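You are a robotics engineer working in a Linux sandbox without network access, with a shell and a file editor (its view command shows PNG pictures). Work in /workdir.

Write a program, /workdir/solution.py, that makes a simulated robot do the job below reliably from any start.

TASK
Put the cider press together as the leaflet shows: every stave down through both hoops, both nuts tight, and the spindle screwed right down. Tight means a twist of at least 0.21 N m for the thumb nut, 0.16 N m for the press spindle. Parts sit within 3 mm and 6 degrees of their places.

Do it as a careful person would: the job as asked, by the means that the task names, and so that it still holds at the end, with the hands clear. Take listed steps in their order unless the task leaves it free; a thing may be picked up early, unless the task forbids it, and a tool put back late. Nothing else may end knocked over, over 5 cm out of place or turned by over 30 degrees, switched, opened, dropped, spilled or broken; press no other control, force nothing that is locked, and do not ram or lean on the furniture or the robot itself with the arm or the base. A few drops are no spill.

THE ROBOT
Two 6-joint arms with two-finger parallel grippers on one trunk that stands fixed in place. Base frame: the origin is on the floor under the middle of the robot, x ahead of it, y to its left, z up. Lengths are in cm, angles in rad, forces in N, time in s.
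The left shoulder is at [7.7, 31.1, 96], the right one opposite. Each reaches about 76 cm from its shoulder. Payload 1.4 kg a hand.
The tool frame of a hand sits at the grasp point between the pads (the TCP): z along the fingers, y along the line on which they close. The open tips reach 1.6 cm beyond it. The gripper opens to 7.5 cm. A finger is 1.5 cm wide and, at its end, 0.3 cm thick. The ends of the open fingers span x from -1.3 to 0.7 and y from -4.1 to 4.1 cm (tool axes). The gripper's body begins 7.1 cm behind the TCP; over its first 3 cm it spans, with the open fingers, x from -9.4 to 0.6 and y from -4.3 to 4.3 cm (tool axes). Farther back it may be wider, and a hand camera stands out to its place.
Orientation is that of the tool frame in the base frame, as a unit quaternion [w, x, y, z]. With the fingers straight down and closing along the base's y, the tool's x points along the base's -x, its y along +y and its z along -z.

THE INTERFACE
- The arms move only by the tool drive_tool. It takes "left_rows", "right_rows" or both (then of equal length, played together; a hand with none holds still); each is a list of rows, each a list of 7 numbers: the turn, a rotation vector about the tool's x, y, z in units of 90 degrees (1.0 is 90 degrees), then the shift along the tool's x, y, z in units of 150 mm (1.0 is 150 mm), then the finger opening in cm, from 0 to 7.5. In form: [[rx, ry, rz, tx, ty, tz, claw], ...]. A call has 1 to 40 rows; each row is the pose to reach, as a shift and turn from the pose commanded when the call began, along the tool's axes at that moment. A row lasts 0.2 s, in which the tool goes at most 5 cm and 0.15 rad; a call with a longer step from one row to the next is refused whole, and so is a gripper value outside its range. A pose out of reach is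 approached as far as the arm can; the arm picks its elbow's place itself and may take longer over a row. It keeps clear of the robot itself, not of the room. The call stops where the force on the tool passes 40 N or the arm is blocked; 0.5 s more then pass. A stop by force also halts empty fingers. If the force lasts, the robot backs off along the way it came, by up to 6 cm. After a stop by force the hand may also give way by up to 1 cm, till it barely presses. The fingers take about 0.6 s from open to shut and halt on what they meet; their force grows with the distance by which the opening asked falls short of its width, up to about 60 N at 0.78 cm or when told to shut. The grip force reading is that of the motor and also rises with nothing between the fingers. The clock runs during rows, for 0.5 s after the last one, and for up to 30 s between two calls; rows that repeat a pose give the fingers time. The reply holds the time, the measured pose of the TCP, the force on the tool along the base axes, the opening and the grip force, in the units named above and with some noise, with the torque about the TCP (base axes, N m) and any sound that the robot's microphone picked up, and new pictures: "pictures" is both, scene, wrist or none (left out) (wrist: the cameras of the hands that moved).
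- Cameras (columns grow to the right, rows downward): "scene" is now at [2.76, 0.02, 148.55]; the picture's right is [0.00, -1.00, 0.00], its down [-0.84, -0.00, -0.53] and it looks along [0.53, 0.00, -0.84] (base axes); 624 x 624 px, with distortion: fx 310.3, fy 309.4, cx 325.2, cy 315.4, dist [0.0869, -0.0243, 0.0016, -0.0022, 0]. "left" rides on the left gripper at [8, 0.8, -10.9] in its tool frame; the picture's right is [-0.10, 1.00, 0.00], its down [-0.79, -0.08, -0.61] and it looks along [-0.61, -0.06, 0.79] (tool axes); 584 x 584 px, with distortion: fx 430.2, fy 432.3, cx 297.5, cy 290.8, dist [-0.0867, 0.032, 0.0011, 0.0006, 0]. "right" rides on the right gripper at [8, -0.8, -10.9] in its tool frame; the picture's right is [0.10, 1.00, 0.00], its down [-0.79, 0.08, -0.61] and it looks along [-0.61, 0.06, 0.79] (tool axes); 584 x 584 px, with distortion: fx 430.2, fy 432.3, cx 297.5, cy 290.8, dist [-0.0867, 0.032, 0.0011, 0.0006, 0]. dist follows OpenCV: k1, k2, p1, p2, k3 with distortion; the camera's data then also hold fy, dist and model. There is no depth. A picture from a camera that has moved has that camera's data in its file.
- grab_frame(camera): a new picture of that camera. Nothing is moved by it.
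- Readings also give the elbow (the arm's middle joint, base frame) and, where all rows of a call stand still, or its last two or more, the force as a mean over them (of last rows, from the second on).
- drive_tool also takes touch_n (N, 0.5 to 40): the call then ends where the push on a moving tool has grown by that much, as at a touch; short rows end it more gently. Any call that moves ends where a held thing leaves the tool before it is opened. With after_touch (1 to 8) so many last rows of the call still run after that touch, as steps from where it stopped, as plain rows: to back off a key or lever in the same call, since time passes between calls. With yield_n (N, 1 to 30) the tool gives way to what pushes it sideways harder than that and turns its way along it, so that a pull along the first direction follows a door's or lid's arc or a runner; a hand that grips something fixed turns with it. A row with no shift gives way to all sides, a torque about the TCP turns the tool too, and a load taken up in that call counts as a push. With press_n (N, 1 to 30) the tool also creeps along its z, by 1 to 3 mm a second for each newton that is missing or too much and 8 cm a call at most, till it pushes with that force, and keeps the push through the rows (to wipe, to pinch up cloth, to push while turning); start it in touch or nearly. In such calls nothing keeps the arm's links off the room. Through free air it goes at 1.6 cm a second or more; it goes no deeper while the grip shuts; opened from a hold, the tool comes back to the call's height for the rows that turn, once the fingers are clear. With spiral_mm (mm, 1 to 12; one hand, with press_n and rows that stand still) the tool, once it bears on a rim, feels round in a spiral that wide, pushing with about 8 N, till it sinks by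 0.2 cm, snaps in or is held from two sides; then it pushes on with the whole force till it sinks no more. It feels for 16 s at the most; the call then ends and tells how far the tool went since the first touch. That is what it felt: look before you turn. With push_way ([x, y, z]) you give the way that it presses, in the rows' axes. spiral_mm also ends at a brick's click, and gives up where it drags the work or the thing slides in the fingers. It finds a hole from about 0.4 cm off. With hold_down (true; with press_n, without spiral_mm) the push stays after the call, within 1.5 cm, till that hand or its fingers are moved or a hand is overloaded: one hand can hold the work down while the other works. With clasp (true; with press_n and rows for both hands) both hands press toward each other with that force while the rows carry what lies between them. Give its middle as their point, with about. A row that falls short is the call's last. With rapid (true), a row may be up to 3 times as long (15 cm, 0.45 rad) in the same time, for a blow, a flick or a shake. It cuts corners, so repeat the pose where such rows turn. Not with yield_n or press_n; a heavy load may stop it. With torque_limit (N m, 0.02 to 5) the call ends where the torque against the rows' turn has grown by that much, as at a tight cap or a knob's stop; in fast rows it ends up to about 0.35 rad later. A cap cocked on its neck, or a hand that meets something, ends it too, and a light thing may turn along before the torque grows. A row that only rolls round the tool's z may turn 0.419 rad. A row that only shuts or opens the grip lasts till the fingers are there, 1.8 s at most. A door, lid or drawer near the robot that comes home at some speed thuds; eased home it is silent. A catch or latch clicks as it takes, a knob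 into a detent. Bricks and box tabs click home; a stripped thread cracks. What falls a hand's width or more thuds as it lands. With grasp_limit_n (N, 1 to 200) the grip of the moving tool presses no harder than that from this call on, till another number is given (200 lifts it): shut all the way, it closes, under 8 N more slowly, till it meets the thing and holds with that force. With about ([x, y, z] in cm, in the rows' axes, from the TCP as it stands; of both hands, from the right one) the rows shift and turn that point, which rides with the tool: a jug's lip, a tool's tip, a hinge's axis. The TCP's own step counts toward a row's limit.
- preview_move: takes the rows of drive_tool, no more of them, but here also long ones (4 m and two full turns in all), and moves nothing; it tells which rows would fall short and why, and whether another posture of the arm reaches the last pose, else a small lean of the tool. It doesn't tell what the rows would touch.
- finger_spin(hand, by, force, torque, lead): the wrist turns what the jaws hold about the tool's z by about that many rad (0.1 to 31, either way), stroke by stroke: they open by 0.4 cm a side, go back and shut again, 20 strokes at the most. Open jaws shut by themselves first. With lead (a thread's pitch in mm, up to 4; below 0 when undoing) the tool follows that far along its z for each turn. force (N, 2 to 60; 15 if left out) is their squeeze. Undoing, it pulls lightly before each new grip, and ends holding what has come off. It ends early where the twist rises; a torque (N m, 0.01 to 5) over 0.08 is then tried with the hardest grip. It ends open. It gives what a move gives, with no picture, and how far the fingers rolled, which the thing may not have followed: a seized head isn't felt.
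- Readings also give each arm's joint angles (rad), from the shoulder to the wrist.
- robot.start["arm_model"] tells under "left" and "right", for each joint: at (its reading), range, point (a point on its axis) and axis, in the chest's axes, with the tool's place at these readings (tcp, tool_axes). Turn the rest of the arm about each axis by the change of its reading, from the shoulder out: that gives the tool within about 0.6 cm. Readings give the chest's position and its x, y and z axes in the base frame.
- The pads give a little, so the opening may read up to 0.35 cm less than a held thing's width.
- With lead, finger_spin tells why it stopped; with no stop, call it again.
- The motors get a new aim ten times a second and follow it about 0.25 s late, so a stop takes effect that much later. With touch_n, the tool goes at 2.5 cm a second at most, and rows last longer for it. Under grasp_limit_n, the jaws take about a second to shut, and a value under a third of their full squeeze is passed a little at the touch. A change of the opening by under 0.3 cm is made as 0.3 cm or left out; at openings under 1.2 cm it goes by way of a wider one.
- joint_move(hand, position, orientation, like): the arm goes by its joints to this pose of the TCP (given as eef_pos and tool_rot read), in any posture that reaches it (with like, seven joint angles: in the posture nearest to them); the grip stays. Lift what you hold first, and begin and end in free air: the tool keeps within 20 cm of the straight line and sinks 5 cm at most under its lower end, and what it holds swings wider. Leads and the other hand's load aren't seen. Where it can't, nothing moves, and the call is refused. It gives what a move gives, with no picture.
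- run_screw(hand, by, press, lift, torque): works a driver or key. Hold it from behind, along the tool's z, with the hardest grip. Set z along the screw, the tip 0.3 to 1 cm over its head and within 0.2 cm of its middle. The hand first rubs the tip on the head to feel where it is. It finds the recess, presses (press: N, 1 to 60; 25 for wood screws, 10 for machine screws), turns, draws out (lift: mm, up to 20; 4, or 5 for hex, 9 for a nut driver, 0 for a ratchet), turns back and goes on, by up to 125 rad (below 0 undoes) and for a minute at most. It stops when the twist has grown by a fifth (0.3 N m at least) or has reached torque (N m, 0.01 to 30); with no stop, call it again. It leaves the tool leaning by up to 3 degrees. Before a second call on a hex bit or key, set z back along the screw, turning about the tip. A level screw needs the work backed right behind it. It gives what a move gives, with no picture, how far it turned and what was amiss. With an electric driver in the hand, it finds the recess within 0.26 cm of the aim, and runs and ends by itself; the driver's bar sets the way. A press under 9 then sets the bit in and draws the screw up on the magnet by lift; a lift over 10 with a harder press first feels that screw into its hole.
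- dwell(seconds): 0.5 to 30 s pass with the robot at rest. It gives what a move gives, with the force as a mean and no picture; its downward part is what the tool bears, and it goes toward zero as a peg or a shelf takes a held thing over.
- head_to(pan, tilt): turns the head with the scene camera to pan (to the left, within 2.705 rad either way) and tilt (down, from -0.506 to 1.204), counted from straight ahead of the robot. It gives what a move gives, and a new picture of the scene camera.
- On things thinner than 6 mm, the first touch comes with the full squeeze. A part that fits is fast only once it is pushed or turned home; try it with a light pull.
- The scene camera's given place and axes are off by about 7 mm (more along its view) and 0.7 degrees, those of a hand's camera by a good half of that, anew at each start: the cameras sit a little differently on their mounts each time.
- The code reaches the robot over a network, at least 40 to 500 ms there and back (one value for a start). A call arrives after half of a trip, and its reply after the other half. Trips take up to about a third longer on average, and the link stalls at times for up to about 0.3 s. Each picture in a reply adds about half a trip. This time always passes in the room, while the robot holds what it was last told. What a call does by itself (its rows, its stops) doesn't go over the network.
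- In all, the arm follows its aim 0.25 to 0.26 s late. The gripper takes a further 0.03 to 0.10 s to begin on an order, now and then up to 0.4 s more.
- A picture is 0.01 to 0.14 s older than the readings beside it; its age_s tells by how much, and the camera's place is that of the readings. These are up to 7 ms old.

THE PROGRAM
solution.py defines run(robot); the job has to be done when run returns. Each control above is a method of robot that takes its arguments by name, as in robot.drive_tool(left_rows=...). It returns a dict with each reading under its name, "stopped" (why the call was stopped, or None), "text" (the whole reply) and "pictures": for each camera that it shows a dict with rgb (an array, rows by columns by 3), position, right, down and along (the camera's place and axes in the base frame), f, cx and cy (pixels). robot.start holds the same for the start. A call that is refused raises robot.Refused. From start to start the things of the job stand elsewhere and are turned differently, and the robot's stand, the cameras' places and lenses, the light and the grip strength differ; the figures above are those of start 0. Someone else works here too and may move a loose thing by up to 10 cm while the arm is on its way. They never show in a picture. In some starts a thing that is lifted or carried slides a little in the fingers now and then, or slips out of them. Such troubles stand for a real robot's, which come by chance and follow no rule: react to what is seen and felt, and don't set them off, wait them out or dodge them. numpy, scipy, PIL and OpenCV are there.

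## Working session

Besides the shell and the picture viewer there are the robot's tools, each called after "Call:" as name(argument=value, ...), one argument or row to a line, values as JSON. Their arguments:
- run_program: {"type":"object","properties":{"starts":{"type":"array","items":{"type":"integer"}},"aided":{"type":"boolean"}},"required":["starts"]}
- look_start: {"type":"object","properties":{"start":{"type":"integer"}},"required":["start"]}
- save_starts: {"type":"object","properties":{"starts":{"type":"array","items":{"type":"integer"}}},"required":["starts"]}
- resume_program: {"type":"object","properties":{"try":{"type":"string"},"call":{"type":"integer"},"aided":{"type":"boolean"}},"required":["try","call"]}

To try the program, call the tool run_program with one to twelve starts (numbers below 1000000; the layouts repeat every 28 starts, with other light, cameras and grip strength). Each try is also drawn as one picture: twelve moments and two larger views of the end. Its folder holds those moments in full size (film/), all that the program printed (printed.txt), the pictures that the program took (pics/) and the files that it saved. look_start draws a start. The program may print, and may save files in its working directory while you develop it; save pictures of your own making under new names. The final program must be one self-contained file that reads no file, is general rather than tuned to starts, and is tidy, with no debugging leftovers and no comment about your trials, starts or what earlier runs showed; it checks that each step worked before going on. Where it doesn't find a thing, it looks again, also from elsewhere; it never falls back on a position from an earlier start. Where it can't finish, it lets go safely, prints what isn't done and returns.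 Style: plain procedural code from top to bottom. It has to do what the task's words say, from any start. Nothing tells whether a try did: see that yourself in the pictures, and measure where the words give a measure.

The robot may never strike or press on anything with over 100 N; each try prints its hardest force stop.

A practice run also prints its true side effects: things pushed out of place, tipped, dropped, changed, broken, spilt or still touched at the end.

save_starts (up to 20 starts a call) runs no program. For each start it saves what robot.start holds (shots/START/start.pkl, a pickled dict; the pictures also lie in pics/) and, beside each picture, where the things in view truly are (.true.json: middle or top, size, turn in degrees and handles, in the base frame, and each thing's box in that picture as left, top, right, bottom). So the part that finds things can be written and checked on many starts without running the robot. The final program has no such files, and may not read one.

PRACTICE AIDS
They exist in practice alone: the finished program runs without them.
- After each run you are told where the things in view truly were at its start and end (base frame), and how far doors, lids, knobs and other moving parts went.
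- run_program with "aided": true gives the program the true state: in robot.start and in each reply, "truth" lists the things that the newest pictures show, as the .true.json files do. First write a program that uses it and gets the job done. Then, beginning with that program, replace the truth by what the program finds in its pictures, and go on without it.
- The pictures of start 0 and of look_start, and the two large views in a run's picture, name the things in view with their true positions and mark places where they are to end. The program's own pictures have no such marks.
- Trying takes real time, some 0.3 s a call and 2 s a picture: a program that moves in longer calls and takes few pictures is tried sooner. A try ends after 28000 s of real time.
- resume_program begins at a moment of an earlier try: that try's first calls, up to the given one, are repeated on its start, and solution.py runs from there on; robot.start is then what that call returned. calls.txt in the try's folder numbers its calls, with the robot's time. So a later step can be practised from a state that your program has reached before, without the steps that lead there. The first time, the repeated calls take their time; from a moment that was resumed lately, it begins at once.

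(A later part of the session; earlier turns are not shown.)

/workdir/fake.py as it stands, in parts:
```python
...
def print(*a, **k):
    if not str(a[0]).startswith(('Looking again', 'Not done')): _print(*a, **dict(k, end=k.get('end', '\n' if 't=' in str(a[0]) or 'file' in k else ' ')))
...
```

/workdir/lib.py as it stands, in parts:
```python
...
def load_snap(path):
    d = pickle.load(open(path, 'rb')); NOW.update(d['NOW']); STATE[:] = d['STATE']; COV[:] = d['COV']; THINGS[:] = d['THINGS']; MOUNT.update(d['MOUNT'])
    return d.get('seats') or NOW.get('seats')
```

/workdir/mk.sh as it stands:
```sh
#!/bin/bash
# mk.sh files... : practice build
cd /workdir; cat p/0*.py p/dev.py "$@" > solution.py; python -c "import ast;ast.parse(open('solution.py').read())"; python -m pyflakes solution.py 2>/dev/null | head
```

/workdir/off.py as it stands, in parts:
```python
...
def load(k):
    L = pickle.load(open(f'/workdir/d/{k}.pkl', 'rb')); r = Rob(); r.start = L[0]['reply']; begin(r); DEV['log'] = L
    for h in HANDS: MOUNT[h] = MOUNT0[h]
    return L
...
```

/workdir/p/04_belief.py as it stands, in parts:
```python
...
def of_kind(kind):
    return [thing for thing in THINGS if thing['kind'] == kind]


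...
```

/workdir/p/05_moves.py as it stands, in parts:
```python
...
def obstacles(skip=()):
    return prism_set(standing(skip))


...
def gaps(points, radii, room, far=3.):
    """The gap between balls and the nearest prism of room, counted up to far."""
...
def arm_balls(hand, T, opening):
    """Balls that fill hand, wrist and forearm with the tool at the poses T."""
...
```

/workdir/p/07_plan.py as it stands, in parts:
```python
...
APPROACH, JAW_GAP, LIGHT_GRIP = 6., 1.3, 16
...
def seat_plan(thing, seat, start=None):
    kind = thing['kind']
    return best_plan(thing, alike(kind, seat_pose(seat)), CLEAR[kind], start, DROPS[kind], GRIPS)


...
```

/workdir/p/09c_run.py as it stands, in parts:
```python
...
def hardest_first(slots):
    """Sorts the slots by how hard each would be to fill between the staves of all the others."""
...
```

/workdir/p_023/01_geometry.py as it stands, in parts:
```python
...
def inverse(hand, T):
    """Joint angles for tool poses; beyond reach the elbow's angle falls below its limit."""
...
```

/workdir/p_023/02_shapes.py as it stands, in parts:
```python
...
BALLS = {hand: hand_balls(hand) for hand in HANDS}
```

```bash
cd /workdir; grep -v "spot\|truth-b" runs/025_start1/out.txt | cut -c1-170 | sed -n 1,40p | grep -v final; ./mk.sh; tail -3 solution.py
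```

```text
[378 795] newkey taken 
[378 795]   see1 l lea:50/0.04 rac:157/0.65 blo:77/0.59 spi:41/0.59 |u|=2.8
[380 798]   see2 l lea:0/0.00 rac:169/0.56 |u|=0.7
[380 798]   VIEWS 1 beam (left left) (((62.60 41.30 76.90) 10))
[380 798]   see3 l bea:284/0.76 rac:137/0.70 |u|=0.2
[380 798] PLAN beam left 0.64 3.20 1.90 45.34
[382 808]   see4 l bea:269/0.71 |u|=1.8
[383 811] at grip beam [0.07 0.04 0.18 -0.00 -0.01 -0.00] (-3.20 -1.20 -0.20)
[384 811] newkey left_mean force [-0.06, 0.27, 1.17]
[384 811] newkey right_mean force [-0.31, 0.19, -0.14]
[384 813] width 3.18 3.20 51.90
[387 818] newkey right joints allow a turn about the tool's z of [0.349, -1.047]
[389 824]   see5 l+r bea:530/0.64 pan:86/0.43 hoo:306/0.49 sta:105/0.56 sta:54/0.52 sta:40/0.47 sta:50/0.55 sta:90/0.47 sta:52/0.54 sta:92/0.55 sta:57/0.56 sta:61/0.57 st
[392 826]   see6 l+r bea:531/0.64 pan:75/0.46 hoo:301/0.48 sta:109/0.55 sta:53/0.51 sta:40/0.47 sta:48/0.55 sta:96/0.45 sta:57/0.55 sta:93/0.54 sta:61/0.48 sta:60/0.57 st
[392 826] over beam (0.19 3.63 0.02)
[393 828] near beam (0.12 3.45 0.01)
[394 831] felt beam (0.11 2.09 0.01) (1.90 -1.40 -2.50)
[396 831]   see7 l+r bea:532/0.63 pan:61/0.41 hoo:314/0.50 sta:113/0.54 sta:45/0.43 sta:40/0.48 sta:38/0.56 sta:91/0.45 sta:109/0.58 sta:109/0.54 sta:53/0.43 sta:43/0.50 
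[396 831] in beam (0.11 2.15 0.01) True
[397 834] down beam (0.08 2.06 0.01) (-1.20 1.60 -0.90)
[401 837]   see8 l+r bea:485/0.67 pan:130/0.35 hoo:324/0.47 sta:67/0.59 sta:63/0.44 sta:40/0.42 sta:94/0.53 sta:68/0.46 sta:38/0.53 sta:73/0.52 sta:75/0.47 sta:92/0.53 st
[401 837] SEATED beam True (0.02 0.08 0.01)
[403 848] SNAPSHOT end call 403 real 74 cpu 9
[403 848] undone (spindle not in place nut not in place nut not in place spindle not tight nut not tight nut not tight)
    try: f()
    except (RuntimeError, InterruptedError) as e: print('Stopped', e); trace_trouble()
    park(); trace_stage('end', NOW['seats'])
```

Call:
run_program(
  starts=[114,117,121,126,123,138,119,112],
  aided=true,
)

```text
start 114: the program ran to its end; ended at 681 s after 208 calls; force stops 0; side effects: none; picture: runs/026_start114/film.png
truly, at the start (base frame, cm): press pan middle [63.2, -1.1, 83.0], turned -100.0 degrees; hoop frame middle [70.1, -30.7, 77.1], turned 134.0 degrees; stave middle [43.4, 39.4, 79.1], turned -89.0 degrees; stave middle [43.5, 34.8, 79.1], turned -89.0 degrees; stave middle [43.6, 30.2, 79.1], turned -89.0 degrees; stave middle [43.7, 25.6, 79.1], turned -89.0 degrees; stave middle [43.9, 21.0, 79.1], turned -89.0 degrees; stave middle [48.6, 39.6, 79.1], turned -89.0 degrees; stave middle [48.7, 35.0, 79.1], turned -89.0 degrees; stave middle [48.8, 30.4, 79.1], turned -89.0 degrees; stave middle [48.9, 25.8, 79.1], turned -89.0 degrees; stave middle [49.0, 21.2, 79.1], turned -89.0 degrees; wooden plunger middle [44.6, -44.7, 79.2], turned 18.0 degrees; crossbeam middle [62.6, 26.2, 75.1], turned -78.0 degrees; spacer sleeve middle [54.6, -17.6, 76.8], turned -55.0 degrees; spacer sleeve middle [49.2, -13.7, 76.8], turned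 -81.0 degrees
truly, at the end (base frame, cm): press pan middle [51.7, 3.4, 83.0], turned -83.0 degrees; hoop frame middle [53.0, 3.7, 80.1], turned 97.0 degrees; stave middle [43.7, 40.5, 79.1], turned -90.0 degrees; stave middle [43.7, 35.9, 79.1], turned -90.0 degrees; stave middle [43.7, 31.3, 79.1], turned -90.0 degrees; stave middle [43.7, 26.6, 79.1], turned -90.0 degrees; stave middle [43.7, 22.1, 79.1], turned -90.0 degrees; stave middle [49.0, 40.5, 79.1], turned -90.0 degrees; stave middle [48.9, 35.9, 79.1], turned -90.0 degrees; stave middle [48.9, 31.3, 79.1], turned -90.0 degrees; stave middle [48.9, 26.7, 79.1], turned -90.0 degrees; stave middle [48.9, 22.1, 79.1], turned -90.0 degrees; wooden plunger middle [44.6, -44.7, 79.2], turned 18.0 degrees; crossbeam middle [57.5, 49.7, 75.1], turned -38.0 degrees; spacer sleeve middle [54.6, -17.6, 76.8], turned -55.0 degrees; spacer sleeve middle [49.2, -13.7, 76.8], turned -81.0 degrees
Stopped: I cannot find the stave, stave, stave
Not done: stave not in place, stave not in place, stave not in place, stave not in place, stave not in place, stave not in place, stave not in place, stave not in place, stave not in place, stave not in place, beam not in place, plunger not in place, spindle not in place, sleeve not in place, sleeve not in place, nut not in place, nut not in place, spindle not tight, nut not tight, nut not tight

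start 117: the program ran to its end; ended at 1106 s after 541 calls; force stops 0; side effects: none; picture: runs/026_start117/film.png
truly, at the start (base frame, cm): press pan middle [56.4, -4.0, 83.0], turned -94.0 degrees; hoop frame middle [58.0, -34.1, 77.1], turned -82.0 degrees; stave middle [46.5, 38.1, 79.1], turned -101.0 degrees; stave middle [45.7, 33.6, 79.1], turned -101.0 degrees; stave middle [44.8, 29.1, 79.1], turned -101.0 degrees; stave middle [44.0, 24.5, 79.1], turned -101.0 degrees; stave middle [43.1, 20.0, 79.1], turned -101.0 degrees; stave middle [51.6, 37.2, 79.1], turned -101.0 degrees; stave middle [50.8, 32.6, 79.1], turned -101.0 degrees; stave middle [49.9, 28.1, 79.1], turned -101.0 degrees; stave middle [49.1, 23.6, 79.1], turned -101.0 degrees; stave middle [48.2, 19.1, 79.1], turned -101.0 degrees; wooden plunger middle [37.8, -10.8, 79.2], turned -138.0 degrees; crossbeam middle [68.3, 30.0, 75.1], turned -44.0 degrees; spacer sleeve middle [40.3, -21.6, 76.8], turned 114.0 degrees; spacer sleeve middle [46.7, -26.3, 76.8], turned 145.0 degrees
truly, at the end (base frame, cm): press pan middle [41.3, -0.5, 83.0], turned -89.0 degrees; hoop frame middle [42.8, -0.6, 80.1], turned -89.0 degrees; stave middle [42.8, -5.6, 81.5], turned -179.0 degrees; stave middle [45.8, -4.5, 81.5], turned -143.0 degrees; stave middle [42.7, 4.4, 81.5], turned -179.0 degrees; stave middle [38.0, -2.2, 81.5], turned 109.0 degrees; stave middle [47.5, -2.0, 81.5], turned -107.0 degrees; stave middle [47.5, 1.0, 81.5], turned 109.0 degrees; stave middle [45.6, 3.5, 81.5], turned 144.0 degrees; stave middle [39.9, -4.7, 81.5], turned 145.0 degrees; stave middle [38.0, 0.9, 81.5], turned 73.0 degrees; stave middle [39.7, 3.4, 81.5], turned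 37.0 degrees; wooden plunger middle [42.7, -0.4, 82.2], turned 135.0 degrees; crossbeam middle [42.7, -0.6, 89.9], turned -89.0 degrees; spacer sleeve middle [42.6, 8.1, 86.0], turned -168.0 degrees; spacer sleeve middle [42.9, -9.0, 86.0], turned -167.0 degrees
Looking again: the nut has slipped out
Stopped: I cannot reach to put in the nut
Not done: spindle not in place, nut not in place, spindle not tight, nut not tight, nut not tight

start 121: the program ran to its end; ended at 1902 s after 878 calls; force stops 0; side effects: none; picture: runs/026_start121/film.png
truly, at the start (base frame, cm): press pan middle [63.9, 3.1, 83.0], turned -89.0 degrees; hoop frame middle [78.5, -29.5, 77.1], turned -111.0 degrees; stave middle [50.1, 41.2, 79.1], turned -100.0 degrees; stave middle [49.3, 36.7, 79.1], turned -100.0 degrees; stave middle [48.6, 32.1, 79.1], turned -100.0 degrees; stave middle [47.8, 27.6, 79.1], turned -100.0 degrees; stave middle [47.0, 23.1, 79.1], turned -100.0 degrees; stave middle [55.2, 40.3, 79.1], turned -100.0 degrees; stave middle [54.5, 35.8, 79.1], turned -100.0 degrees; stave middle [53.7, 31.3, 79.1], turned -100.0 degrees; stave middle [52.9, 26.7, 79.1], turned -100.0 degrees; stave middle [52.2, 22.2, 79.1], turned -100.0 degrees; wooden plunger middle [48.4, 4.9, 79.2], turned 8.0 degrees; crossbeam middle [63.7, 26.9, 75.1], turned 99.0 degrees; spacer sleeve middle [63.6, -33.4, 76.8], turned 58.0 degrees; spacer sleeve middle [47.4, -10.6, 76.8], turned 103.0 degrees
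truly, at the end (base frame, cm): press pan middle [50.7, 0.8, 83.0], turned -91.0 degrees; hoop frame middle [52.1, 0.8, 80.1], turned -91.0 degrees; stave middle [55.0, -3.3, 81.5], turned -145.0 degrees; stave middle [52.0, -4.2, 81.5], turned 179.0 degrees; stave middle [56.8, 2.2, 81.5], turned -73.0 degrees; stave middle [49.2, 4.9, 81.5], turned -144.0 degrees; stave middle [56.8, -0.8, 81.5], turned -109.0 degrees; stave middle [52.2, 5.8, 81.5], turned 179.0 degrees; stave middle [47.4, 2.4, 81.5], turned -109.0 degrees; stave middle [55.1, 4.8, 81.5], turned 143.0 degrees; stave middle [49.1, -3.2, 81.5], turned 143.0 degrees; stave middle [47.3, -0.7, 81.5], turned 107.0 degrees; wooden plunger middle [52.0, 0.8, 82.2], turned 33.0 degrees; crossbeam middle [52.0, 0.9, 89.9], turned 89.0 degrees; spacer sleeve middle [51.9, -7.7, 86.0], turned 87.0 degrees; spacer sleeve middle [52.2, 9.3, 86.0], turned -79.0 degrees
The press is put together.

start 126: the program ran to its end; ended at 1573 s after 778 calls; force stops 1, the hardest at 40 N; side effects: none; picture: runs/026_start126/film.png
truly, at the start (base frame, cm): press pan middle [58.9, -12.4, 83.0], turned 1.0 degrees; hoop frame middle [67.9, -52.5, 77.1], turned -97.0 degrees; stave middle [48.7, 21.9, 79.1], turned -93.0 degrees; stave middle [48.5, 17.3, 79.1], turned -93.0 degrees; stave middle [48.3, 12.7, 79.1], turned -93.0 degrees; stave middle [48.1, 8.1, 79.1], turned -93.0 degrees; stave middle [47.8, 3.6, 79.1], turned -93.0 degrees; stave middle [53.9, 21.7, 79.1], turned -93.0 degrees; stave middle [53.7, 17.1, 79.1], turned -93.0 degrees; stave middle [53.5, 12.5, 79.1], turned -93.0 degrees; stave middle [53.3, 7.9, 79.1], turned -93.0 degrees; stave middle [53.0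, 3.3, 79.1], turned -93.0 degrees; wooden plunger middle [48.1, -33.8, 79.2], turned -15.0 degrees; crossbeam middle [68.9, 25.1, 75.1], turned 95.0 degrees; spacer sleeve middle [51.4, -46.5, 76.8], turned -1.0 degrees; thumb nut middle [44.1, -57.3, 74.8], turned -113.0 degrees
truly, at the end (base frame, cm): press pan middle [54.0, -13.8, 83.0], turned 1.0 degrees; hoop frame middle [54.1, -12.5, 80.1], turned 1.0 degrees; stave middle [58.1, -15.3, 81.5], turned -125.0 degrees; stave middle [50.0, -15.5, 81.5], turned -53.0 degrees; stave middle [52.6, -17.3, 81.5], turned 163.0 degrees; stave middle [59.0, -12.4, 81.5], turned -89.0 degrees; stave middle [55.7, -17.2, 81.5], turned -161.0 degrees; stave middle [55.5, -7.8, 81.5], turned -17.0 degrees; stave middle [58.0, -9.4, 81.5], turned -52.0 degrees; stave middle [49.0, -12.6, 81.5], turned -89.0 degrees; stave middle [49.9, -9.6, 81.5], turned -125.0 degrees; stave middle [52.4, -7.8, 81.5], turned -161.0 degrees; wooden plunger middle [54.1, -12.4, 82.2], turned -14.0 degrees; crossbeam middle [53.9, -12.4, 89.9], turned -179.0 degrees; spacer sleeve middle [45.5, -12.5, 86.0], turned 87.0 degrees; spacer sleeve middle [62.5, -12.2, 86.0], turned 162.0 degrees
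Stopped: I cannot reach to put in the nut
Not done: spindle not in place, nut not in place, spindle not tight, nut not tight, nut not tight

start 123: the program ran to its end; ended at 186 s after 79 calls; force stops 0; side effects: none; picture: runs/026_start123/film.png
truly, at the start (base frame, cm): press pan middle [42.6, -40.3, 83.0], turned -57.0 degrees; hoop frame middle [29.6, -63.2, 77.1], turned -144.0 degrees; stave middle [59.5, -5.2, 79.1], turned -145.0 degrees; stave middle [55.7, -7.8, 79.1], turned -145.0 degrees; stave middle [51.9, -10.4, 79.1], turned -145.0 degrees; stave middle [48.2, -13.0, 79.1], turned -145.0 degrees; stave middle [44.4, -15.7, 79.1], turned -145.0 degrees; stave middle [62.5, -9.4, 79.1], turned -145.0 degrees; stave middle [58.7, -12.1, 79.1], turned -145.0 degrees; stave middle [54.9, -14.7, 79.1], turned -145.0 degrees; stave middle [51.1, -17.3, 79.1], turned -145.0 degrees; stave middle [47.4, -19.9, 79.1], turned -145.0 degrees; wooden plunger middle [21.0, -45.2, 79.2], turned 173.0 degrees; crossbeam middle [71.9, -15.0, 75.1], turned -133.0 degrees; spacer sleeve middle [16.3, -70.7, 76.8], turned 126.0 degrees; spacer sleeve middle [4.8, -64.0, 76.8], turned -139.0 degrees
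truly, at the end (base frame, cm): press pan middle [42.6, -40.3, 83.0], turned -57.0 degrees; hoop frame middle [29.6, -63.2, 77.1], turned -144.0 degrees; stave middle [59.5, -5.2, 79.1], turned -145.0 degrees; stave middle [55.7, -7.8, 79.1], turned -145.0 degrees; stave middle [51.9, -10.4, 79.1], turned -145.0 degrees; stave middle [48.2, -13.0, 79.1], turned -145.0 degrees; stave middle [44.4, -15.7, 79.1], turned -145.0 degrees; stave middle [62.5, -9.4, 79.1], turned -145.0 degrees; stave middle [58.7, -12.1, 79.1], turned -145.0 degrees; stave middle [54.9, -14.7, 79.1], turned -145.0 degrees; stave middle [51.1, -17.3, 79.1], turned -145.0 degrees; stave middle [47.4, -19.9, 79.1], turned -145.0 degrees; wooden plunger middle [21.0, -45.2, 79.2], turned 173.0 degrees; crossbeam middle [71.9, -15.0, 75.1], turned -133.0 degrees; spacer sleeve middle [16.3, -70.7, 76.8], turned 126.0 degrees; press spindle middle [60.1, -26.2, 76.3], turned 125.0 degrees
Stopped: I cannot find the sleeve, sleeve, nut, nut
Not done: stave not in place, stave not in place, stave not in place, stave not in place, stave not in place, stave not in place, stave not in place, stave not in place, stave not in place, stave not in place, hoop not in place, beam not in place, plunger not in place, spindle not in place, sleeve not in place, sleeve not in place, nut not in place, nut not in place, spindle not tight, nut not tight, nut not tight

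start 138: the program ran to its end; ended at 1449 s after 741 calls; force stops 0; side effects: none; picture: runs/026_start138/film.png
truly, at the start (base frame, cm): press pan middle [59.7, 29.0, 83.0], turned -26.0 degrees; hoop frame middle [64.9, 2.6, 77.1], turned -77.0 degrees; stave middle [39.0, 68.1, 79.1], turned -80.0 degrees; stave middle [39.9, 63.5, 79.1], turned -80.0 degrees; stave middle [40.7, 59.0, 79.1], turned -80.0 degrees; stave middle [41.5, 54.5, 79.1], turned -80.0 degrees; stave middle [42.3, 50.0, 79.1], turned -80.0 degrees; stave middle [44.2, 69.0, 79.1], turned -80.0 degrees; stave middle [45.0, 64.5, 79.1], turned -80.0 degrees; stave middle [45.8, 59.9, 79.1], turned -80.0 degrees; stave middle [46.6, 55.4, 79.1], turned -80.0 degrees; stave middle [47.4, 50.9, 79.1], turned -80.0 degrees; wooden plunger middle [48.9, 8.3, 79.2], turned -4.0 degrees; crossbeam middle [67.3, 68.7, 75.1], turned 90.0 degrees; spacer sleeve middle [37.9, 22.1, 76.8], turned -75.0 degrees; spacer sleeve middle [42.3, 35.3, 76.8], turned 74.0 degrees
truly, at the end (base frame, cm): press pan middle [51.0, 29.0, 83.0], turned -36.0 degrees; hoop frame middle [51.9, 30.1, 80.1], turned -36.0 degrees; stave middle [53.4, 25.4, 81.5], turned -162.0 degrees; stave middle [55.9, 27.2, 81.5], turned -126.0 degrees; stave middle [50.3, 25.4, 81.5], turned 162.0 degrees; stave middle [56.9, 30.1, 81.5], turned -90.0 degrees; stave middle [53.5, 34.9, 81.5], turned 162.0 degrees; stave middle [50.3, 34.9, 81.5], turned -162.0 degrees; stave middle [47.8, 33.1, 81.5], turned -126.0 degrees; stave middle [47.9, 27.2, 81.5], turned 126.0 degrees; stave middle [46.9, 30.1, 81.5], turned -90.0 degrees; wooden plunger middle [51.7, 30.1, 82.2], turned 66.0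 degrees; crossbeam middle [51.8, 30.2, 89.9], turned -36.0 degrees; spacer sleeve middle [58.7, 25.1, 86.0], turned -171.0 degrees; spacer sleeve middle [45.0, 35.2, 86.0], turned -94.0 degrees; thumb nut middle [44.9, 35.1, 91.4], turned 5.0 degrees
The press is put together.

start 119: the program ran to its end; ended at 1629 s after 628 calls; force stops 0; side effects: none; picture: runs/026_start119/film.png
truly, at the start (base frame, cm): press pan middle [54.5, 2.9, 83.0], turned -25.0 degrees; hoop frame middle [67.9, -21.1, 77.1], turned 180.0 degrees; stave middle [48.1, 40.6, 79.1], turned -83.0 degrees; stave middle [48.6, 36.1, 79.1], turned -83.0 degrees; stave middle [49.2, 31.5, 79.1], turned -83.0 degrees; stave middle [49.7, 26.9, 79.1], turned -83.0 degrees; stave middle [50.2, 22.3, 79.1], turned -83.0 degrees; stave middle [53.2, 41.2, 79.1], turned -83.0 degrees; stave middle [53.8, 36.7, 79.1], turned -83.0 degrees; stave middle [54.3, 32.1, 79.1], turned -83.0 degrees; stave middle [54.9, 27.5, 79.1], turned -83.0 degrees; stave middle [55.4, 23.0, 79.1], turned -83.0 degrees; wooden plunger middle [48.6, -17.3, 79.2], turned -84.0 degrees; crossbeam middle [68.0, 39.3, 75.1], turned -44.0 degrees; spacer sleeve middle [45.7, -37.1, 76.8], turned 109.0 degrees; spacer sleeve middle [63.9, -35.7, 76.8], turned 26.0 degrees
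truly, at the end (base frame, cm): press pan middle [49.4, 1.6, 83.0], turned -89.0 degrees; hoop frame middle [50.8, 1.6, 80.1], turned -89.0 degrees; stave middle [55.5, 3.2, 81.5], turned -71.0 degrees; stave middle [55.5, 0.2, 81.5], turned -107.0 degrees; stave middle [47.9, -2.4, 81.5], turned -35.0 degrees; stave middle [50.8, -3.4, 81.5], turned 1.0 degrees; stave middle [53.6, 5.7, 81.5], turned -36.0 degrees; stave middle [47.8, 5.7, 81.5], turned -144.0 degrees; stave middle [53.8, -2.4, 81.5], turned -143.0 degrees; stave middle [46.0, 3.1, 81.5], turned -107.0 degrees; stave middle [46.1, 0.0, 81.5], turned -71.0 degrees; stave middle [50.7, 6.6, 81.5], turned 1.0 degrees; wooden plunger middle [50.8, 1.5, 82.2], turned -8.0 degrees; crossbeam middle [61.8, 42.5, 75.1], turned -86.0 degrees; spacer sleeve middle [50.7, 10.1, 86.0], turned 150.0 degrees; spacer sleeve middle [50.9, -6.9, 86.0], turned 26.0 degrees
Stopped: I cannot reach to put in the beam
Not done: beam not in place, spindle not in place, nut not in place, nut not in place, spindle not tight, nut not tight, nut not tight

start 112: the program ran to its end; ended at 1464 s after 680 calls; force stops 0; side effects: none; picture: runs/026_start112/film.png
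truly, at the start (base frame, cm): press pan middle [66.3, -6.1, 83.0], turned -86.0 degrees; hoop frame middle [70.4, -37.1, 77.1], turned 87.0 degrees; stave middle [47.2, 31.9, 79.1], turned -83.0 degrees; stave middle [47.7, 27.3, 79.1], turned -83.0 degrees; stave middle [48.3, 22.7, 79.1], turned -83.0 degrees; stave middle [48.8, 18.2, 79.1], turned -83.0 degrees; stave middle [49.3, 13.6, 79.1], turned -83.0 degrees; stave middle [52.3, 32.5, 79.1], turned -83.0 degrees; stave middle [52.9, 27.9, 79.1], turned -83.0 degrees; stave middle [53.4, 23.4, 79.1], turned -83.0 degrees; stave middle [54.0, 18.8, 79.1], turned -83.0 degrees; stave middle [54.5, 14.2, 79.1], turned -83.0 degrees; wooden plunger middle [44.4, -12.8, 79.2], turned -105.0 degrees; crossbeam middle [72.3, 31.3, 75.1], turned -80.0 degrees; spacer sleeve middle [62.3, -24.0, 76.8], turned -54.0 degrees; spacer sleeve middle [49.2, -51.3, 76.8], turned 119.0 degrees
truly, at the end (base frame, cm): press pan middle [50.6, -3.4, 83.0], turned -87.0 degrees; hoop frame middle [52.0, -3.3, 80.1], turned 93.0 degrees; stave middle [52.3, -8.3, 81.5], turned 3.0 degrees; stave middle [47.4, -5.2, 81.5], turned -68.0 degrees; stave middle [56.6, -1.6, 81.5], turned -68.0 degrees; stave middle [54.7, 0.9, 81.5], turned -33.0 degrees; stave middle [47.2, -2.1, 81.5], turned -104.0 degrees; stave middle [55.2, -7.2, 81.5], turned -141.0 degrees; stave middle [48.9, 0.5, 81.5], turned -141.0 degrees; stave middle [49.3, -7.6, 81.5], turned -32.0 degrees; stave middle [51.7, 1.6, 81.5], turned 4.0 degrees; wooden plunger middle [52.1, -3.4, 82.2], turned -102.0 degrees; crossbeam middle [52.0, -3.2, 89.9], turned -87.0 degrees; spacer sleeve middle [51.5, 5.3, 86.0], turned -19.0 degrees; spacer sleeve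 middle [52.4, -11.8, 86.0], turned -177.0 degrees; thumb nut middle [46.6, -9.3, 77.8], turned 158.0 degrees
Stopped: the nut does not screw down tight
Not done: spindle not in place, spindle not tight, nut not tight, nut not tight
```

```bash
cd /workdir; cp -r p p_026; cat > ev.sh <<'EOF'
#!/bin/bash
# ev.sh run : the main events of a run
grep -E "SNAPSHOT|SLIPPED|RELAY|FETCH|STOP|refuted|TROUBLE|not feasible|SEATED.*False|DRAG |VIEWS|SOUND" /workdir/runs/$1/out.txt | cut -c1-${2:-150}
EOF
chmod +x ev.sh; for s in 114 117 121; do echo "=== $s"; ./ev.sh 026_start$s | head -50; done
```

```text
=== 114
[32 60] SNAPSHOT survey call 32 real 90 cpu 12
[32 60] RELAY beam left 0.57 [62.74 26.03 73.99] [57.94 49.61 74.00]
[43 87] DRAG -8.50 [-10.39 6.00 0.00] (left 0.02)
[57 124]   VIEWS 1 pan (left left) (((58.00 3.50 83.00) 0))
[57 124] DRAG 8.50 [-9.00 0.00 0.00] (right 0.02)
[71 162]   VIEWS 2 pan (right left) (((53.20 2.50 83.00) 0))
[71 162] DRAG -8.50 [-2.90 0.78 0.00] (left 0.02)
[84 193]   VIEWS 3 pan (left right) (((51.70 3.40 83.00) 0))
[84 193] SNAPSHOT pan call 84 real 307 cpu 67
[112 266] SNAPSHOT hoop call 112 real 389 cpu 69
[124 301]   VIEWS 4 stave (left left) ()
[127 315] refuted stave 0.06 67
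[127 315] refuted stave 0.08 82
[127 315] refuted stave 0.06 43
[130 327]   VIEWS 5 stave (right left) ()
[130 327]   VIEWS 6 stave (right left) ()
[130 327]   VIEWS 7 stave (right left) ()
[130 327]   VIEWS 8 stave (right left) ()
[132 348]   VIEWS 9 stave (scene) ()
[136 358] refuted stave 0.00 58
[136 358] refuted stave 0.06 68
[136 358]   VIEWS 10 stave (left left) ()
[136 358]   VIEWS 11 stave (left left) ()
[136 358]   VIEWS 12 stave (left left) ()
[136 358]   VIEWS 13 stave (left left) ()
[136 358]   VIEWS 14 stave (scene) ()
[138 381] refuted stave 0.00 90
[140 386] refuted stave 0.07 92
[140 386]   VIEWS 15 stave (left left) ()
[140 386]   VIEWS 16 stave (left left) ()
[140 386]   VIEWS 17 stave (left left) ()
[140 386]   VIEWS 18 stave (left left) ()
[142 404]   VIEWS 19 stave (scene) ()
[144 411] refuted stave 0.19 42
[146 415]   VIEWS 20 stave (left left) ()
[146 415]   VIEWS 21 stave (left left) ()
[146 415]   VIEWS 22 stave (left left) ()
[146 415]   VIEWS 23 stave (left left) ()
[146 415]   VIEWS 24 stave (scene) ()
[150 444]   VIEWS 25 stave (left left) ()
[150 444]   VIEWS 26 stave (left left) ()
[150 444]   VIEWS 27 stave (left left) ()
[152 457]   VIEWS 28 stave (scene) ()
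[156 469] refuted stave 0.09 36
[156 469]   VIEWS 29 stave (left left) ()
[156 469]   VIEWS 30 stave (left left) ()
[156 469]   VIEWS 31 stave (left left) ()
[156 469]   VIEWS 32 stave (scene) ()
[160 490]   VIEWS 33 stave (left left) ()
[160 490]   VIEWS 34 stave (left left) ()
=== 117
[30 56] SNAPSHOT survey call 30 real 79 cpu 12
[30 56] RELAY plunger right 0.92 [37.17 -11.65 74.00] [42.62 -52.61 74.00]
[41 101] DRAG -8.50 [-11.59 -3.11 0.00] (left 0.02)
[50 128] STOP (right) stopped in row 25 (left hand): the arm was blocked (arm near the other arm); the commanded pose is now the measured one ((-0.90 
[54 137]   VIEWS 1 pan (right right) (((50.40 -4.30 83.00) 0))
[54 137] DRAG 8.50 [-11.59 3.11 0.00] (left 0.02)
[69 185]   VIEWS 2 pan (right right) (((42.70 -1.90 83.00) 0))
[69 185] DRAG -8.50 [-2.12 2.12 0.00] (left 0.02)
[83 218]   VIEWS 3 pan (right left) (((41.30 -0.50 83.00) 0))
[83 218] SNAPSHOT pan call 83 real 321 cpu 69
[110 276] SNAPSHOT hoop call 110 real 393 cpu 72
[327 668] SNAPSHOT stave call 327 real 998 cpu 104
[354 721] SNAPSHOT plunger call 354 real 1073 cpu 108
[397 797] SNAPSHOT sleeve call 397 real 1196 cpu 115
[426 842] SNAPSHOT beam call 426 real 1289 cpu 119
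[458 900] STOP (right) stopped in row 7 (right hand): the held thing left the tool; the commanded pose is now the measured one ((0.20 -0.80 -1.00))
[458 900] SLIPPED nut [46.64 -25.05 74.07] 8.49 0.00
[462 907]   VIEWS 4 nut (right right) ()
[462 907] FETCH nut right 0.35 [-6.52 2.55 -0.00]
[470 926] FETCH nut left 0.34 [-6.52 2.55 -0.00]
[484 965]   VIEWS 5 nut (right right) ()
[484 965] FETCH nut right 0.33 [-5.31 -4.56 -0.00]
[492 984] FETCH nut left 0.34 [-3.21 6.22 -0.00]
[506 1026]   VIEWS 6 nut (right right) ()
[506 1026] FETCH nut left 0.35 [-4.37 5.47 -0.00]
[515 1052] FETCH nut left 0.34 [-0.37 6.99 -0.00]
[523 1068] FETCH nut left 0.34 [-2.08 6.68 -0.00]
[531 1083] FETCH nut left 0.34 [-0.88 6.95 -0.00]
[539 1098] TROUBLE Traceback (most recent call last):
[541 1106] SNAPSHOT end call 541 real 1603 cpu 140
=== 121
[28 62] SNAPSHOT survey call 28 real 86 cpu 12
[28 62] RELAY plunger left 0.92 [48.18 4.40 74.00] [52.93 53.29 74.00]
[39 105] RELAY sleeve right 0.92 [47.21 -11.08 74.00] [50.19 -27.80 74.00]
[50 155] DRAG 8.50 [-9.00 0.00 0.00] (right 0.02)
[63 191]   VIEWS 1 pan (right left) (((59.40 1.60 83.00) 0))
[63 191] DRAG -8.50 [-11.59 -3.11 0.00] (left 0.02)
[77 229]   VIEWS 2 pan (left right) (((52.70 0.30 83.00) 0))
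[77 229] DRAG 8.50 [-2.60 1.50 0.00] (left 0.02)
[92 275]   VIEWS 3 pan (right left) (((50.70 0.90 83.00) 0))
[92 275] SNAPSHOT pan call 92 real 419 cpu 112
[92 275] RELAY hoop right 0.59 [78.41 -30.07 73.99] [60.24 -46.31 74.00]
[130 358] SNAPSHOT hoop call 130 real 543 cpu 117
[390 816] SNAPSHOT stave call 390 real 1282 cpu 155
[396 829]   VIEWS 4 plunger (left left) (((61.40 51.30 79.20) 0))
[421 876] SNAPSHOT plunger call 421 real 1364 cpu 163
[464 958] SNAPSHOT sleeve call 464 real 1493 cpu 170
[464 958] RELAY beam left 0.46 [63.61 26.48 74.00] [59.08 56.50 74.00]
[474 983]   VIEWS 5 beam (left left) (((63.50 27.30 75.10) 0))
[474 983] RELAY beam left 0.34 [63.40 26.87 73.97] [63.09 47.14 74.00]
[522 1077] SEATED beam False (0.10 1.93 0.00)
[586 1171] SNAPSHOT beam call 586 real 1866 cpu 202
[631 1250] SNAPSHOT nut call 631 real 1969 cpu 210
[801 1700] SNAPSHOT tight call 801 real 3022 cpu 222
[828 1749] SNAPSHOT spindle call 828 real 3083 cpu 225
[878 1902] SNAPSHOT end call 878 real 3379 cpu 229
```

```bash
cd /workdir; awk -F'[][ ]' '$2>=112 && $2<=127' runs/026_start114/out.txt | grep -v "spot" | cut -c1-260 | head -40; for s in 126 123 138 119 112; do echo "=== $s"; ./ev.sh 026_start$s 140 | grep -v "VIEWS.*pan\|DRAG" | head -34; done
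```

```text
[112 266]   see34 l+r hoo:2262/0.58 pan:480/0.48 |u|=2.7
[112 266]     truth-belief hoop [-0.12 0.20 -0.03] tilt 0 pan [-0.07 0.17 0.05]
[112 266] SEATED hoop True (0.13 0.09 0.00)
[112 266] SNAPSHOT hoop call 112 real 389 cpu 69
[112 266] slots (0.51 0.56 0.56 0.55 0.71 0.62 0.65 0.65 0.87 0.87)
[112 266] PLAN stave right 0.78 1.20 0.00 60.04
[115 278]   see35 r sta:43/0.33 rac:37/0.66 sta:144/0.50 sta:104/0.55 sta:84/0.34 sta:39/0.21 sta:7/0.26 sta:29/0.34 sta:3/0.02 sta:25/0.17 sta:3/0.48 |u|=1.5
[115 278]     truth-belief stave [-0.27 0.13 0.02] tilt 0 pan [-0.07 0.17 0.05]
[116 281] at grip stave [0.67 0.28 0.97 0.02 -0.02 -0.00] (-3.20 -6.40 3.90)
[117 282] width 0.00 1.20 41.10
[122 296]   see36 l lea:59/0.30 pan:183/0.50 rac:209/0.31 sta:83/0.11 sta:90/0.15 sta:75/0.18 sta:67/0.12 sta:70/0.18 sta:62/0.10 sta:48/0.09 sta:57/0.15 sta:8/0.04 hoo:140/0.67 bea:109/0.66 blo:66/0.63 spi:36/0.69 |u|=4.0
[124 301]   see37 l lea:19/0.58 pan:320/0.48 rac:106/0.46 sta:68/0.12 sta:70/0.10 sta:81/0.11 sta:91/0.17 sta:91/0.13 sta:98/0.12 sta:75/0.15 hoo:714/0.53 plu:19/0.67 blo:64/0.62 spi:29/0.73 sle:24/0.65 sle:20/0.50 nut:21/0.64 nut:11/0.38 |u|=1.6
[124 301]   VIEWS 4 stave (left left) ()
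[127 315]   see38 r lea:78/0.37 pan:158/0.48 rac:186/0.41 sta:67/0.06 sta:82/0.08 sta:56/0.09 sta:60/0.16 sta:66/0.12 sta:45/0.08 sta:60/0.11 sta:43/0.06 sta:56/0.10 hoo:144/0.64 bea:80/0.54 blo:62/0.64 spi:48/0.57 |u|=3.1
[127 315] refuted stave 0.06 67
[127 315] refuted stave 0.08 82
[127 315] refuted stave 0.06 43
=== 126
[28 60] SNAPSHOT survey call 28 real 84 cpu 12
[28 60] RELAY plunger right 0.92 [46.51 -33.77 74.00] [50.38 -59.85 74.00]
[48 123] STOP (right) right hand out of reach, approached as far as the arm can ((-0.20 1.10 -0.70))
[49 124] STOP (left) left hand out of reach, approached as far as the arm can ((0.40 -1.90 -0.90))
[94 238] RELAY spindle right 0.17 [71.76 -1.12 76.30] [52.28 -67.37 76.29]
[110 306] STOP (right) stopped in row 6 (right hand): the force on the tool passed its limit at 40 N (the readings are from after the stop);
[159 433] SNAPSHOT pan call 159 real 604 cpu 126
[185 486] SNAPSHOT hoop call 185 real 677 cpu 129
[558 1118] SNAPSHOT stave call 558 real 1742 cpu 180
[584 1169] SNAPSHOT plunger call 584 real 1804 cpu 184
[624 1236] SNAPSHOT sleeve call 624 real 1893 cpu 193
[624 1236] RELAY beam left 0.43 [67.16 25.19 73.99] [63.65 21.06 74.00]
[635 1266] RELAY beam left -0.27 [63.54 21.08 74.00] [59.18 35.07 74.00]
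[645 1289]   VIEWS 9 beam (left left) (((64.80 21.10 75.10) 0))
[645 1289] RELAY beam left -0.27 [63.38 21.18 73.88] [64.67 28.27 74.00]
[682 1366] SNAPSHOT beam call 682 real 2053 cpu 229
[704 1406] FETCH nut right 0.17 [-4.01 5.74 -0.00]
[717 1434]   VIEWS 10 nut (right right) ()
[717 1434] FETCH nut right 0.18 [-5.01 4.89 -0.00]
[730 1463]   VIEWS 11 nut (right right) ()
[730 1463] FETCH nut right 0.05 [-4.98 4.92 -0.00]
[743 1490]   VIEWS 12 nut (right right) ()
[747 1500]   VIEWS 13 nut (right right) ()
[751 1509]   VIEWS 14 nut (right right) ()
[751 1509] FETCH nut right 0.00 [-4.93 4.97 -0.00]
[764 1538]   VIEWS 15 nut (right right) ()
[768 1547]   VIEWS 16 nut (right right) ()
[772 1555]   VIEWS 17 nut (right right) ()
[776 1562]   VIEWS 18 nut (right right) ()
[776 1562] TROUBLE Traceback (most recent call last):
[778 1573] SNAPSHOT end call 778 real 2308 cpu 259
=== 123
[21 45] refuted sleeve 0.08 34
[35 75] refuted sleeve 0.13 32
[77 176] TROUBLE Traceback (most recent call last):
[79 186] SNAPSHOT end call 79 real 255 cpu 37
=== 138
[21 45] STOP (right) right hand out of reach, approached as far as the arm can ((1.70 -3.30 2.00))
[23 47] STOP (right) right hand out of reach, approached as far as the arm can ((0.20 -0.80 0.20))
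[24 48] STOP (right) right hand out of reach, approached as far as the arm can ((0.60 -0.50 0.30))
[25 49] STOP (right) right hand out of reach, approached as far as the arm can ((-2.10 0.60 -3.50))
[26 50] STOP (right) right hand out of reach, approached as far as the arm can ((1.10 -0.60 -0.40))
[27 52] STOP (right) right hand out of reach, approached as far as the arm can ((-1.60 -0.50 -2.20))
[28 53] STOP (right) right hand out of reach, approached as far as the arm can ((0.90 -0.80 -1.20))
[29 54] STOP (right) right hand out of reach, approached as far as the arm can ((-0.80 0.40 -3.70))
[30 54] STOP (right) right hand out of reach, approached as far as the arm can ((0.10 -0.50 -0.50))
[31 55] STOP (right) right hand out of reach, approached as far as the arm can ((1.10 -2.40 1.70))
[32 56] STOP (right) right hand out of reach, approached as far as the arm can ((0.10 -0.70 -0.70))
[33 57] STOP (right) right hand out of reach, approached as far as the arm can ((-0.20 -0.60 0.90))
[34 58] STOP (right) right hand out of reach, approached as far as the arm can ((1.40 -0.70 1.10))
[35 60] STOP (right) right hand out of reach, approached as far as the arm can ((0.30 -0.50 0.40))
[36 61] STOP (right) right hand out of reach, approached as far as the arm can ((0.00 -1.60 2.10))
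[37 62] STOP (right) right hand out of reach, approached as far as the arm can ((-1.40 0.70 -3.50))
[38 63] STOP (right) right hand out of reach, approached as far as the arm can ((0.30 -1.40 1.40))
[40 66] STOP (right) right hand out of reach, approached as far as the arm can ((0.10 -1.30 2.30))
[52 93] SNAPSHOT survey call 52 real 115 cpu 15
[52 93] RELAY sleeve left 0.92 [40.97 35.91 74.01] [41.69 -2.16 74.00]
[76 176] SNAPSHOT pan call 76 real 289 cpu 72
[102 225] SNAPSHOT hoop call 102 real 363 cpu 75
[323 595] SNAPSHOT stave call 323 real 952 cpu 105
[347 636] SNAPSHOT plunger call 347 real 1016 cpu 110
[391 715] SNAPSHOT sleeve call 391 real 1140 cpu 117
[391 715] FETCH beam left 0.26 [-7.00 0.07 -0.00]
[399 732] RELAY beam left 0.21 [62.25 70.03 74.01] [56.65 4.53 74.00]
[437 800] SEATED beam False (0.09 1.94 0.01)
[462 830] SNAPSHOT beam call 462 real 1345 cpu 128
[508 904] SNAPSHOT nut call 508 real 1464 cpu 134
[680 1303] SNAPSHOT tight call 680 real 2432 cpu 144
[700 1328] SNAPSHOT spindle call 700 real 2479 cpu 147
[741 1449] SNAPSHOT end call 741 real 2732 cpu 153
=== 119
[26 62] SNAPSHOT survey call 26 real 85 cpu 11
[26 62] RELAY plunger right 0.92 [47.92 -17.61 74.00] [52.73 -48.99 74.00]
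[90 263] RELAY spindle left -0.03 [72.34 13.51 76.29] [47.56 55.39 76.29]
[124 385] STOP (left) left hand out of reach, approached as far as the arm can ((-4.10 3.30 -2.50))
[125 388] STOP (left) left hand out of reach, approached as far as the arm can ((-1.10 3.20 -1.40))
[126 390] STOP (right) right hand out of reach, approached as far as the arm can ((0.20 0.20 -0.60))
[174 545] SNAPSHOT pan call 174 real 713 cpu 135
[199 599] SNAPSHOT hoop call 199 real 793 cpu 138
[466 1150] SNAPSHOT stave call 466 real 1614 cpu 176
[493 1213] SNAPSHOT plunger call 493 real 1711 cpu 180
[536 1307] SNAPSHOT sleeve call 536 real 1831 cpu 186
[536 1307] RELAY beam left 0.44 [68.18 39.05 74.00] [62.81 49.06 74.00]
[547 1344] RELAY beam left 0.34 [62.64 49.16 74.00] [64.08 32.76 74.00]
[558 1378] RELAY beam left 0.25 [63.93 32.53 74.00] [64.08 32.29 74.00]
[568 1410]   VIEWS 10 beam (left left) (((63.50 32.90 75.10) 0))
[568 1410] RELAY beam left 0.16 [63.82 32.73 73.94] [65.02 39.44 74.00]
[579 1452] RELAY beam left 0.06 [64.81 39.29 74.00] [63.93 38.22 74.00]
[589 1483]   VIEWS 11 beam (left left) (((64.30 39.60 75.10) 0))
[589 1483] RELAY beam left -0.10 [64.81 39.39 73.94] [65.16 34.10 74.00]
[600 1522] RELAY beam left -0.19 [64.83 34.29 74.00] [62.58 33.34 74.00]
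[611 1552] RELAY beam left -0.24 [62.35 33.52 74.00] [62.64 42.27 74.00]
[626 1610]   VIEWS 12 beam (left left) (((61.80 42.50 75.10) 0))
[626 1610] TROUBLE Traceback (most recent call last):
[628 1629] SNAPSHOT end call 628 real 2219 cpu 331
=== 112
[30 67] SNAPSHOT survey call 30 real 90 cpu 11
[30 67] RELAY plunger right 0.92 [44.03 -11.72 74.01] [52.51 -40.53 74.00]
[82 223] SNAPSHOT pan call 82 real 358 cpu 76
[108 295] SNAPSHOT hoop call 108 real 444 cpu 79
[434 883] not feasible stave
[462 935] SNAPSHOT stave call 462 real 1438 cpu 125
[488 993] SNAPSHOT plunger call 488 real 1519 cpu 129
[531 1080] SNAPSHOT sleeve call 531 real 1661 cpu 135
[531 1080] RELAY beam left 0.42 [71.62 32.73 74.00] [56.63 44.68 74.00]
[566 1152] SNAPSHOT beam call 566 real 1786 cpu 143
[613 1246] SNAPSHOT nut call 613 real 1902 cpu 152
[660 1403] SOUND {'heard': 'thud'}
[679 1460] TROUBLE Traceback (most recent call last):
[680 1464] SNAPSHOT end call 680 real 2251 cpu 160
```

```bash
cd /workdir; cat ov.py; python ov.py runs/026_start114 .75 35 36; ls runs/026_start114/film | head -20
```

```text
# ov.py run scale n... : overlays side by side -> v/a.png
import cv2, numpy as np, sys
ims = []
for n in sys.argv[3:]:
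    im = cv2.imread(f'/workdir/runs/{sys.argv[1]}/o/{int(n):03d}.jpg')
    for part in np.split(im, round(im.shape[1] / im.shape[0]), 1):
        s = int(1168 * float(sys.argv[2])); part = cv2.resize(part, (s, s), interpolation=cv2.INTER_AREA); cv2.putText(part, n, (5, 25), 0, .8, (0, 0, 255), 2); ims.append(part)
c = min(len(ims), max(1, 1700 // s)); ims += [ims[0] * 0] * (-len(ims) % c)
cv2.imwrite('/workdir/v/a.png', np.vstack([np.hstack(ims[i:i + c]) for i in range(0, len(ims), c)]))
00_0s.png
01_11s.png
02_39s.png
03_72s.png
04_106s.png
05_146s.png
06_218s.png
07_278s.png
08_348s.png
09_440s.png
10_576s.png
11_681s.png[ WARN:0@0.008] global loadsave.cpp:275 findDecoder imread_('/workdir/runs/runs/026_start114/o/035.jpg'): can't open/read file: check file path/integrity
Traceback (most recent call last):
  File "/workdir/ov.py", line 6, in <module>
    for part in np.split(im, round(im.shape[1] / im.shape[0]), 1):
                                   ^^^^^^^^
AttributeError: 'NoneType' object has no attribute 'shape'
```

View /workdir/v/a.png

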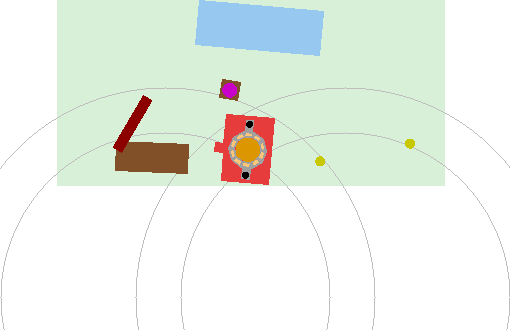

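```bash
cd /workdir; python ov.py 026_start114 .72 35 36
```

```text
(no output)
```

View /workdir/v/a.png

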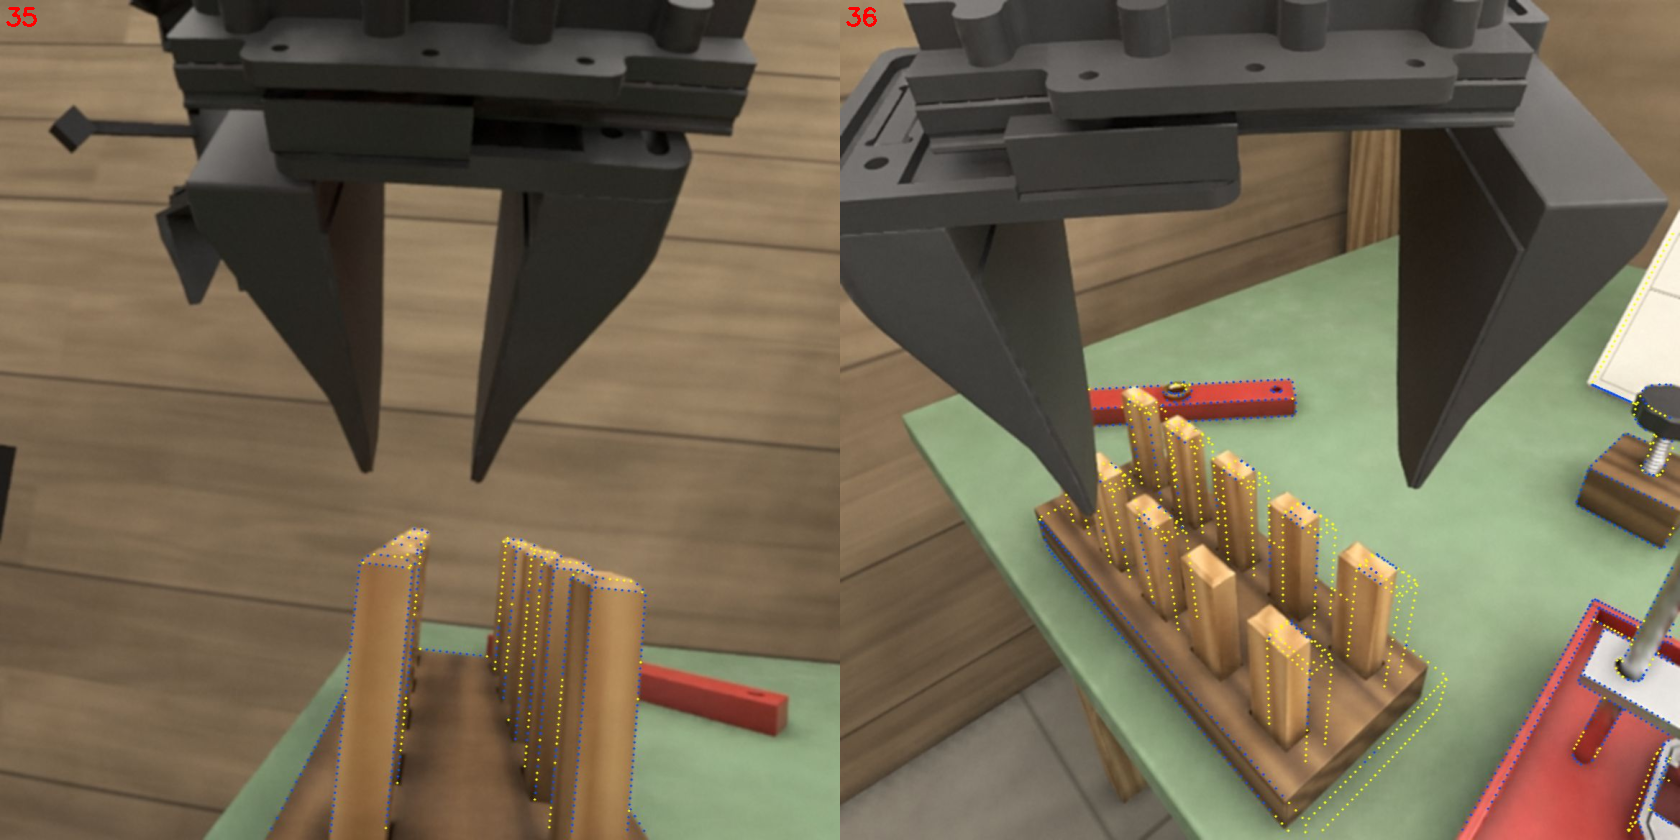

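```bash
cd /workdir; cat > t21.py <<'EOF'
exec(open('/workdir/lib.py').read())
import json
seats = load_snap('/workdir/runs/026_start114/snap_hoop.pkl')
f = sorted(glob.glob('/workdir/runs/026_start114/pics/11[5-6]_*json')); print(f)
j = json.load(open(f[0])); print({k: v for k, v in j.items() if k in ('position', 'along')})
for st in of_kind('stave'):
    p = seat_plan(st, hardest_first(seats['stave'])[0]) if False else seat_plan(st, seats['stave'][0])
    if p:
        T = st['T'] @ p['grip']; pts, rad = arm_balls(p['hand'], T, p['across'] + JAW_GAP)
        g = gaps(pts, rad, obstacles()); o = np.argsort(g)[:3]
        print(st['T'][:3, 3], p['hand'], '%.2f' % p['worth'], 'tool', T[:3, 3], T[:3, 2], 'q', inverse(p['hand'], T), 'tight', [(BALLS[p['hand']][i, :4] if i < len(BALLS[p['hand']]) else i, round(g[i], 2)) for i in o], 'cam', pts[len(BALLS[p['hand']]) - 1], g[len(BALLS[p['hand']]) - 1])
print(of_kind('pan')[0]['T'])
EOF
OMP_NUM_THREADS=1 python t21.py 2>&1 | cut -c1-330; python - <<'EOF'
import cv2,numpy as np
a=cv2.imread('/workdir/runs/026_start114/film/07_278s.png'); print(a.shape); cv2.imwrite('/workdir/v/b.png',a)
EOF
```

```text
[]
Traceback (most recent call last):
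  File "/workdir/t21.py", line 5, in <module>
    j = json.load(open(f[0])); print({k: v for k, v in j.items() if k in ('position', 'along')})
                       ~^^^
IndexError: list index out of range
(400, 640, 3)
```

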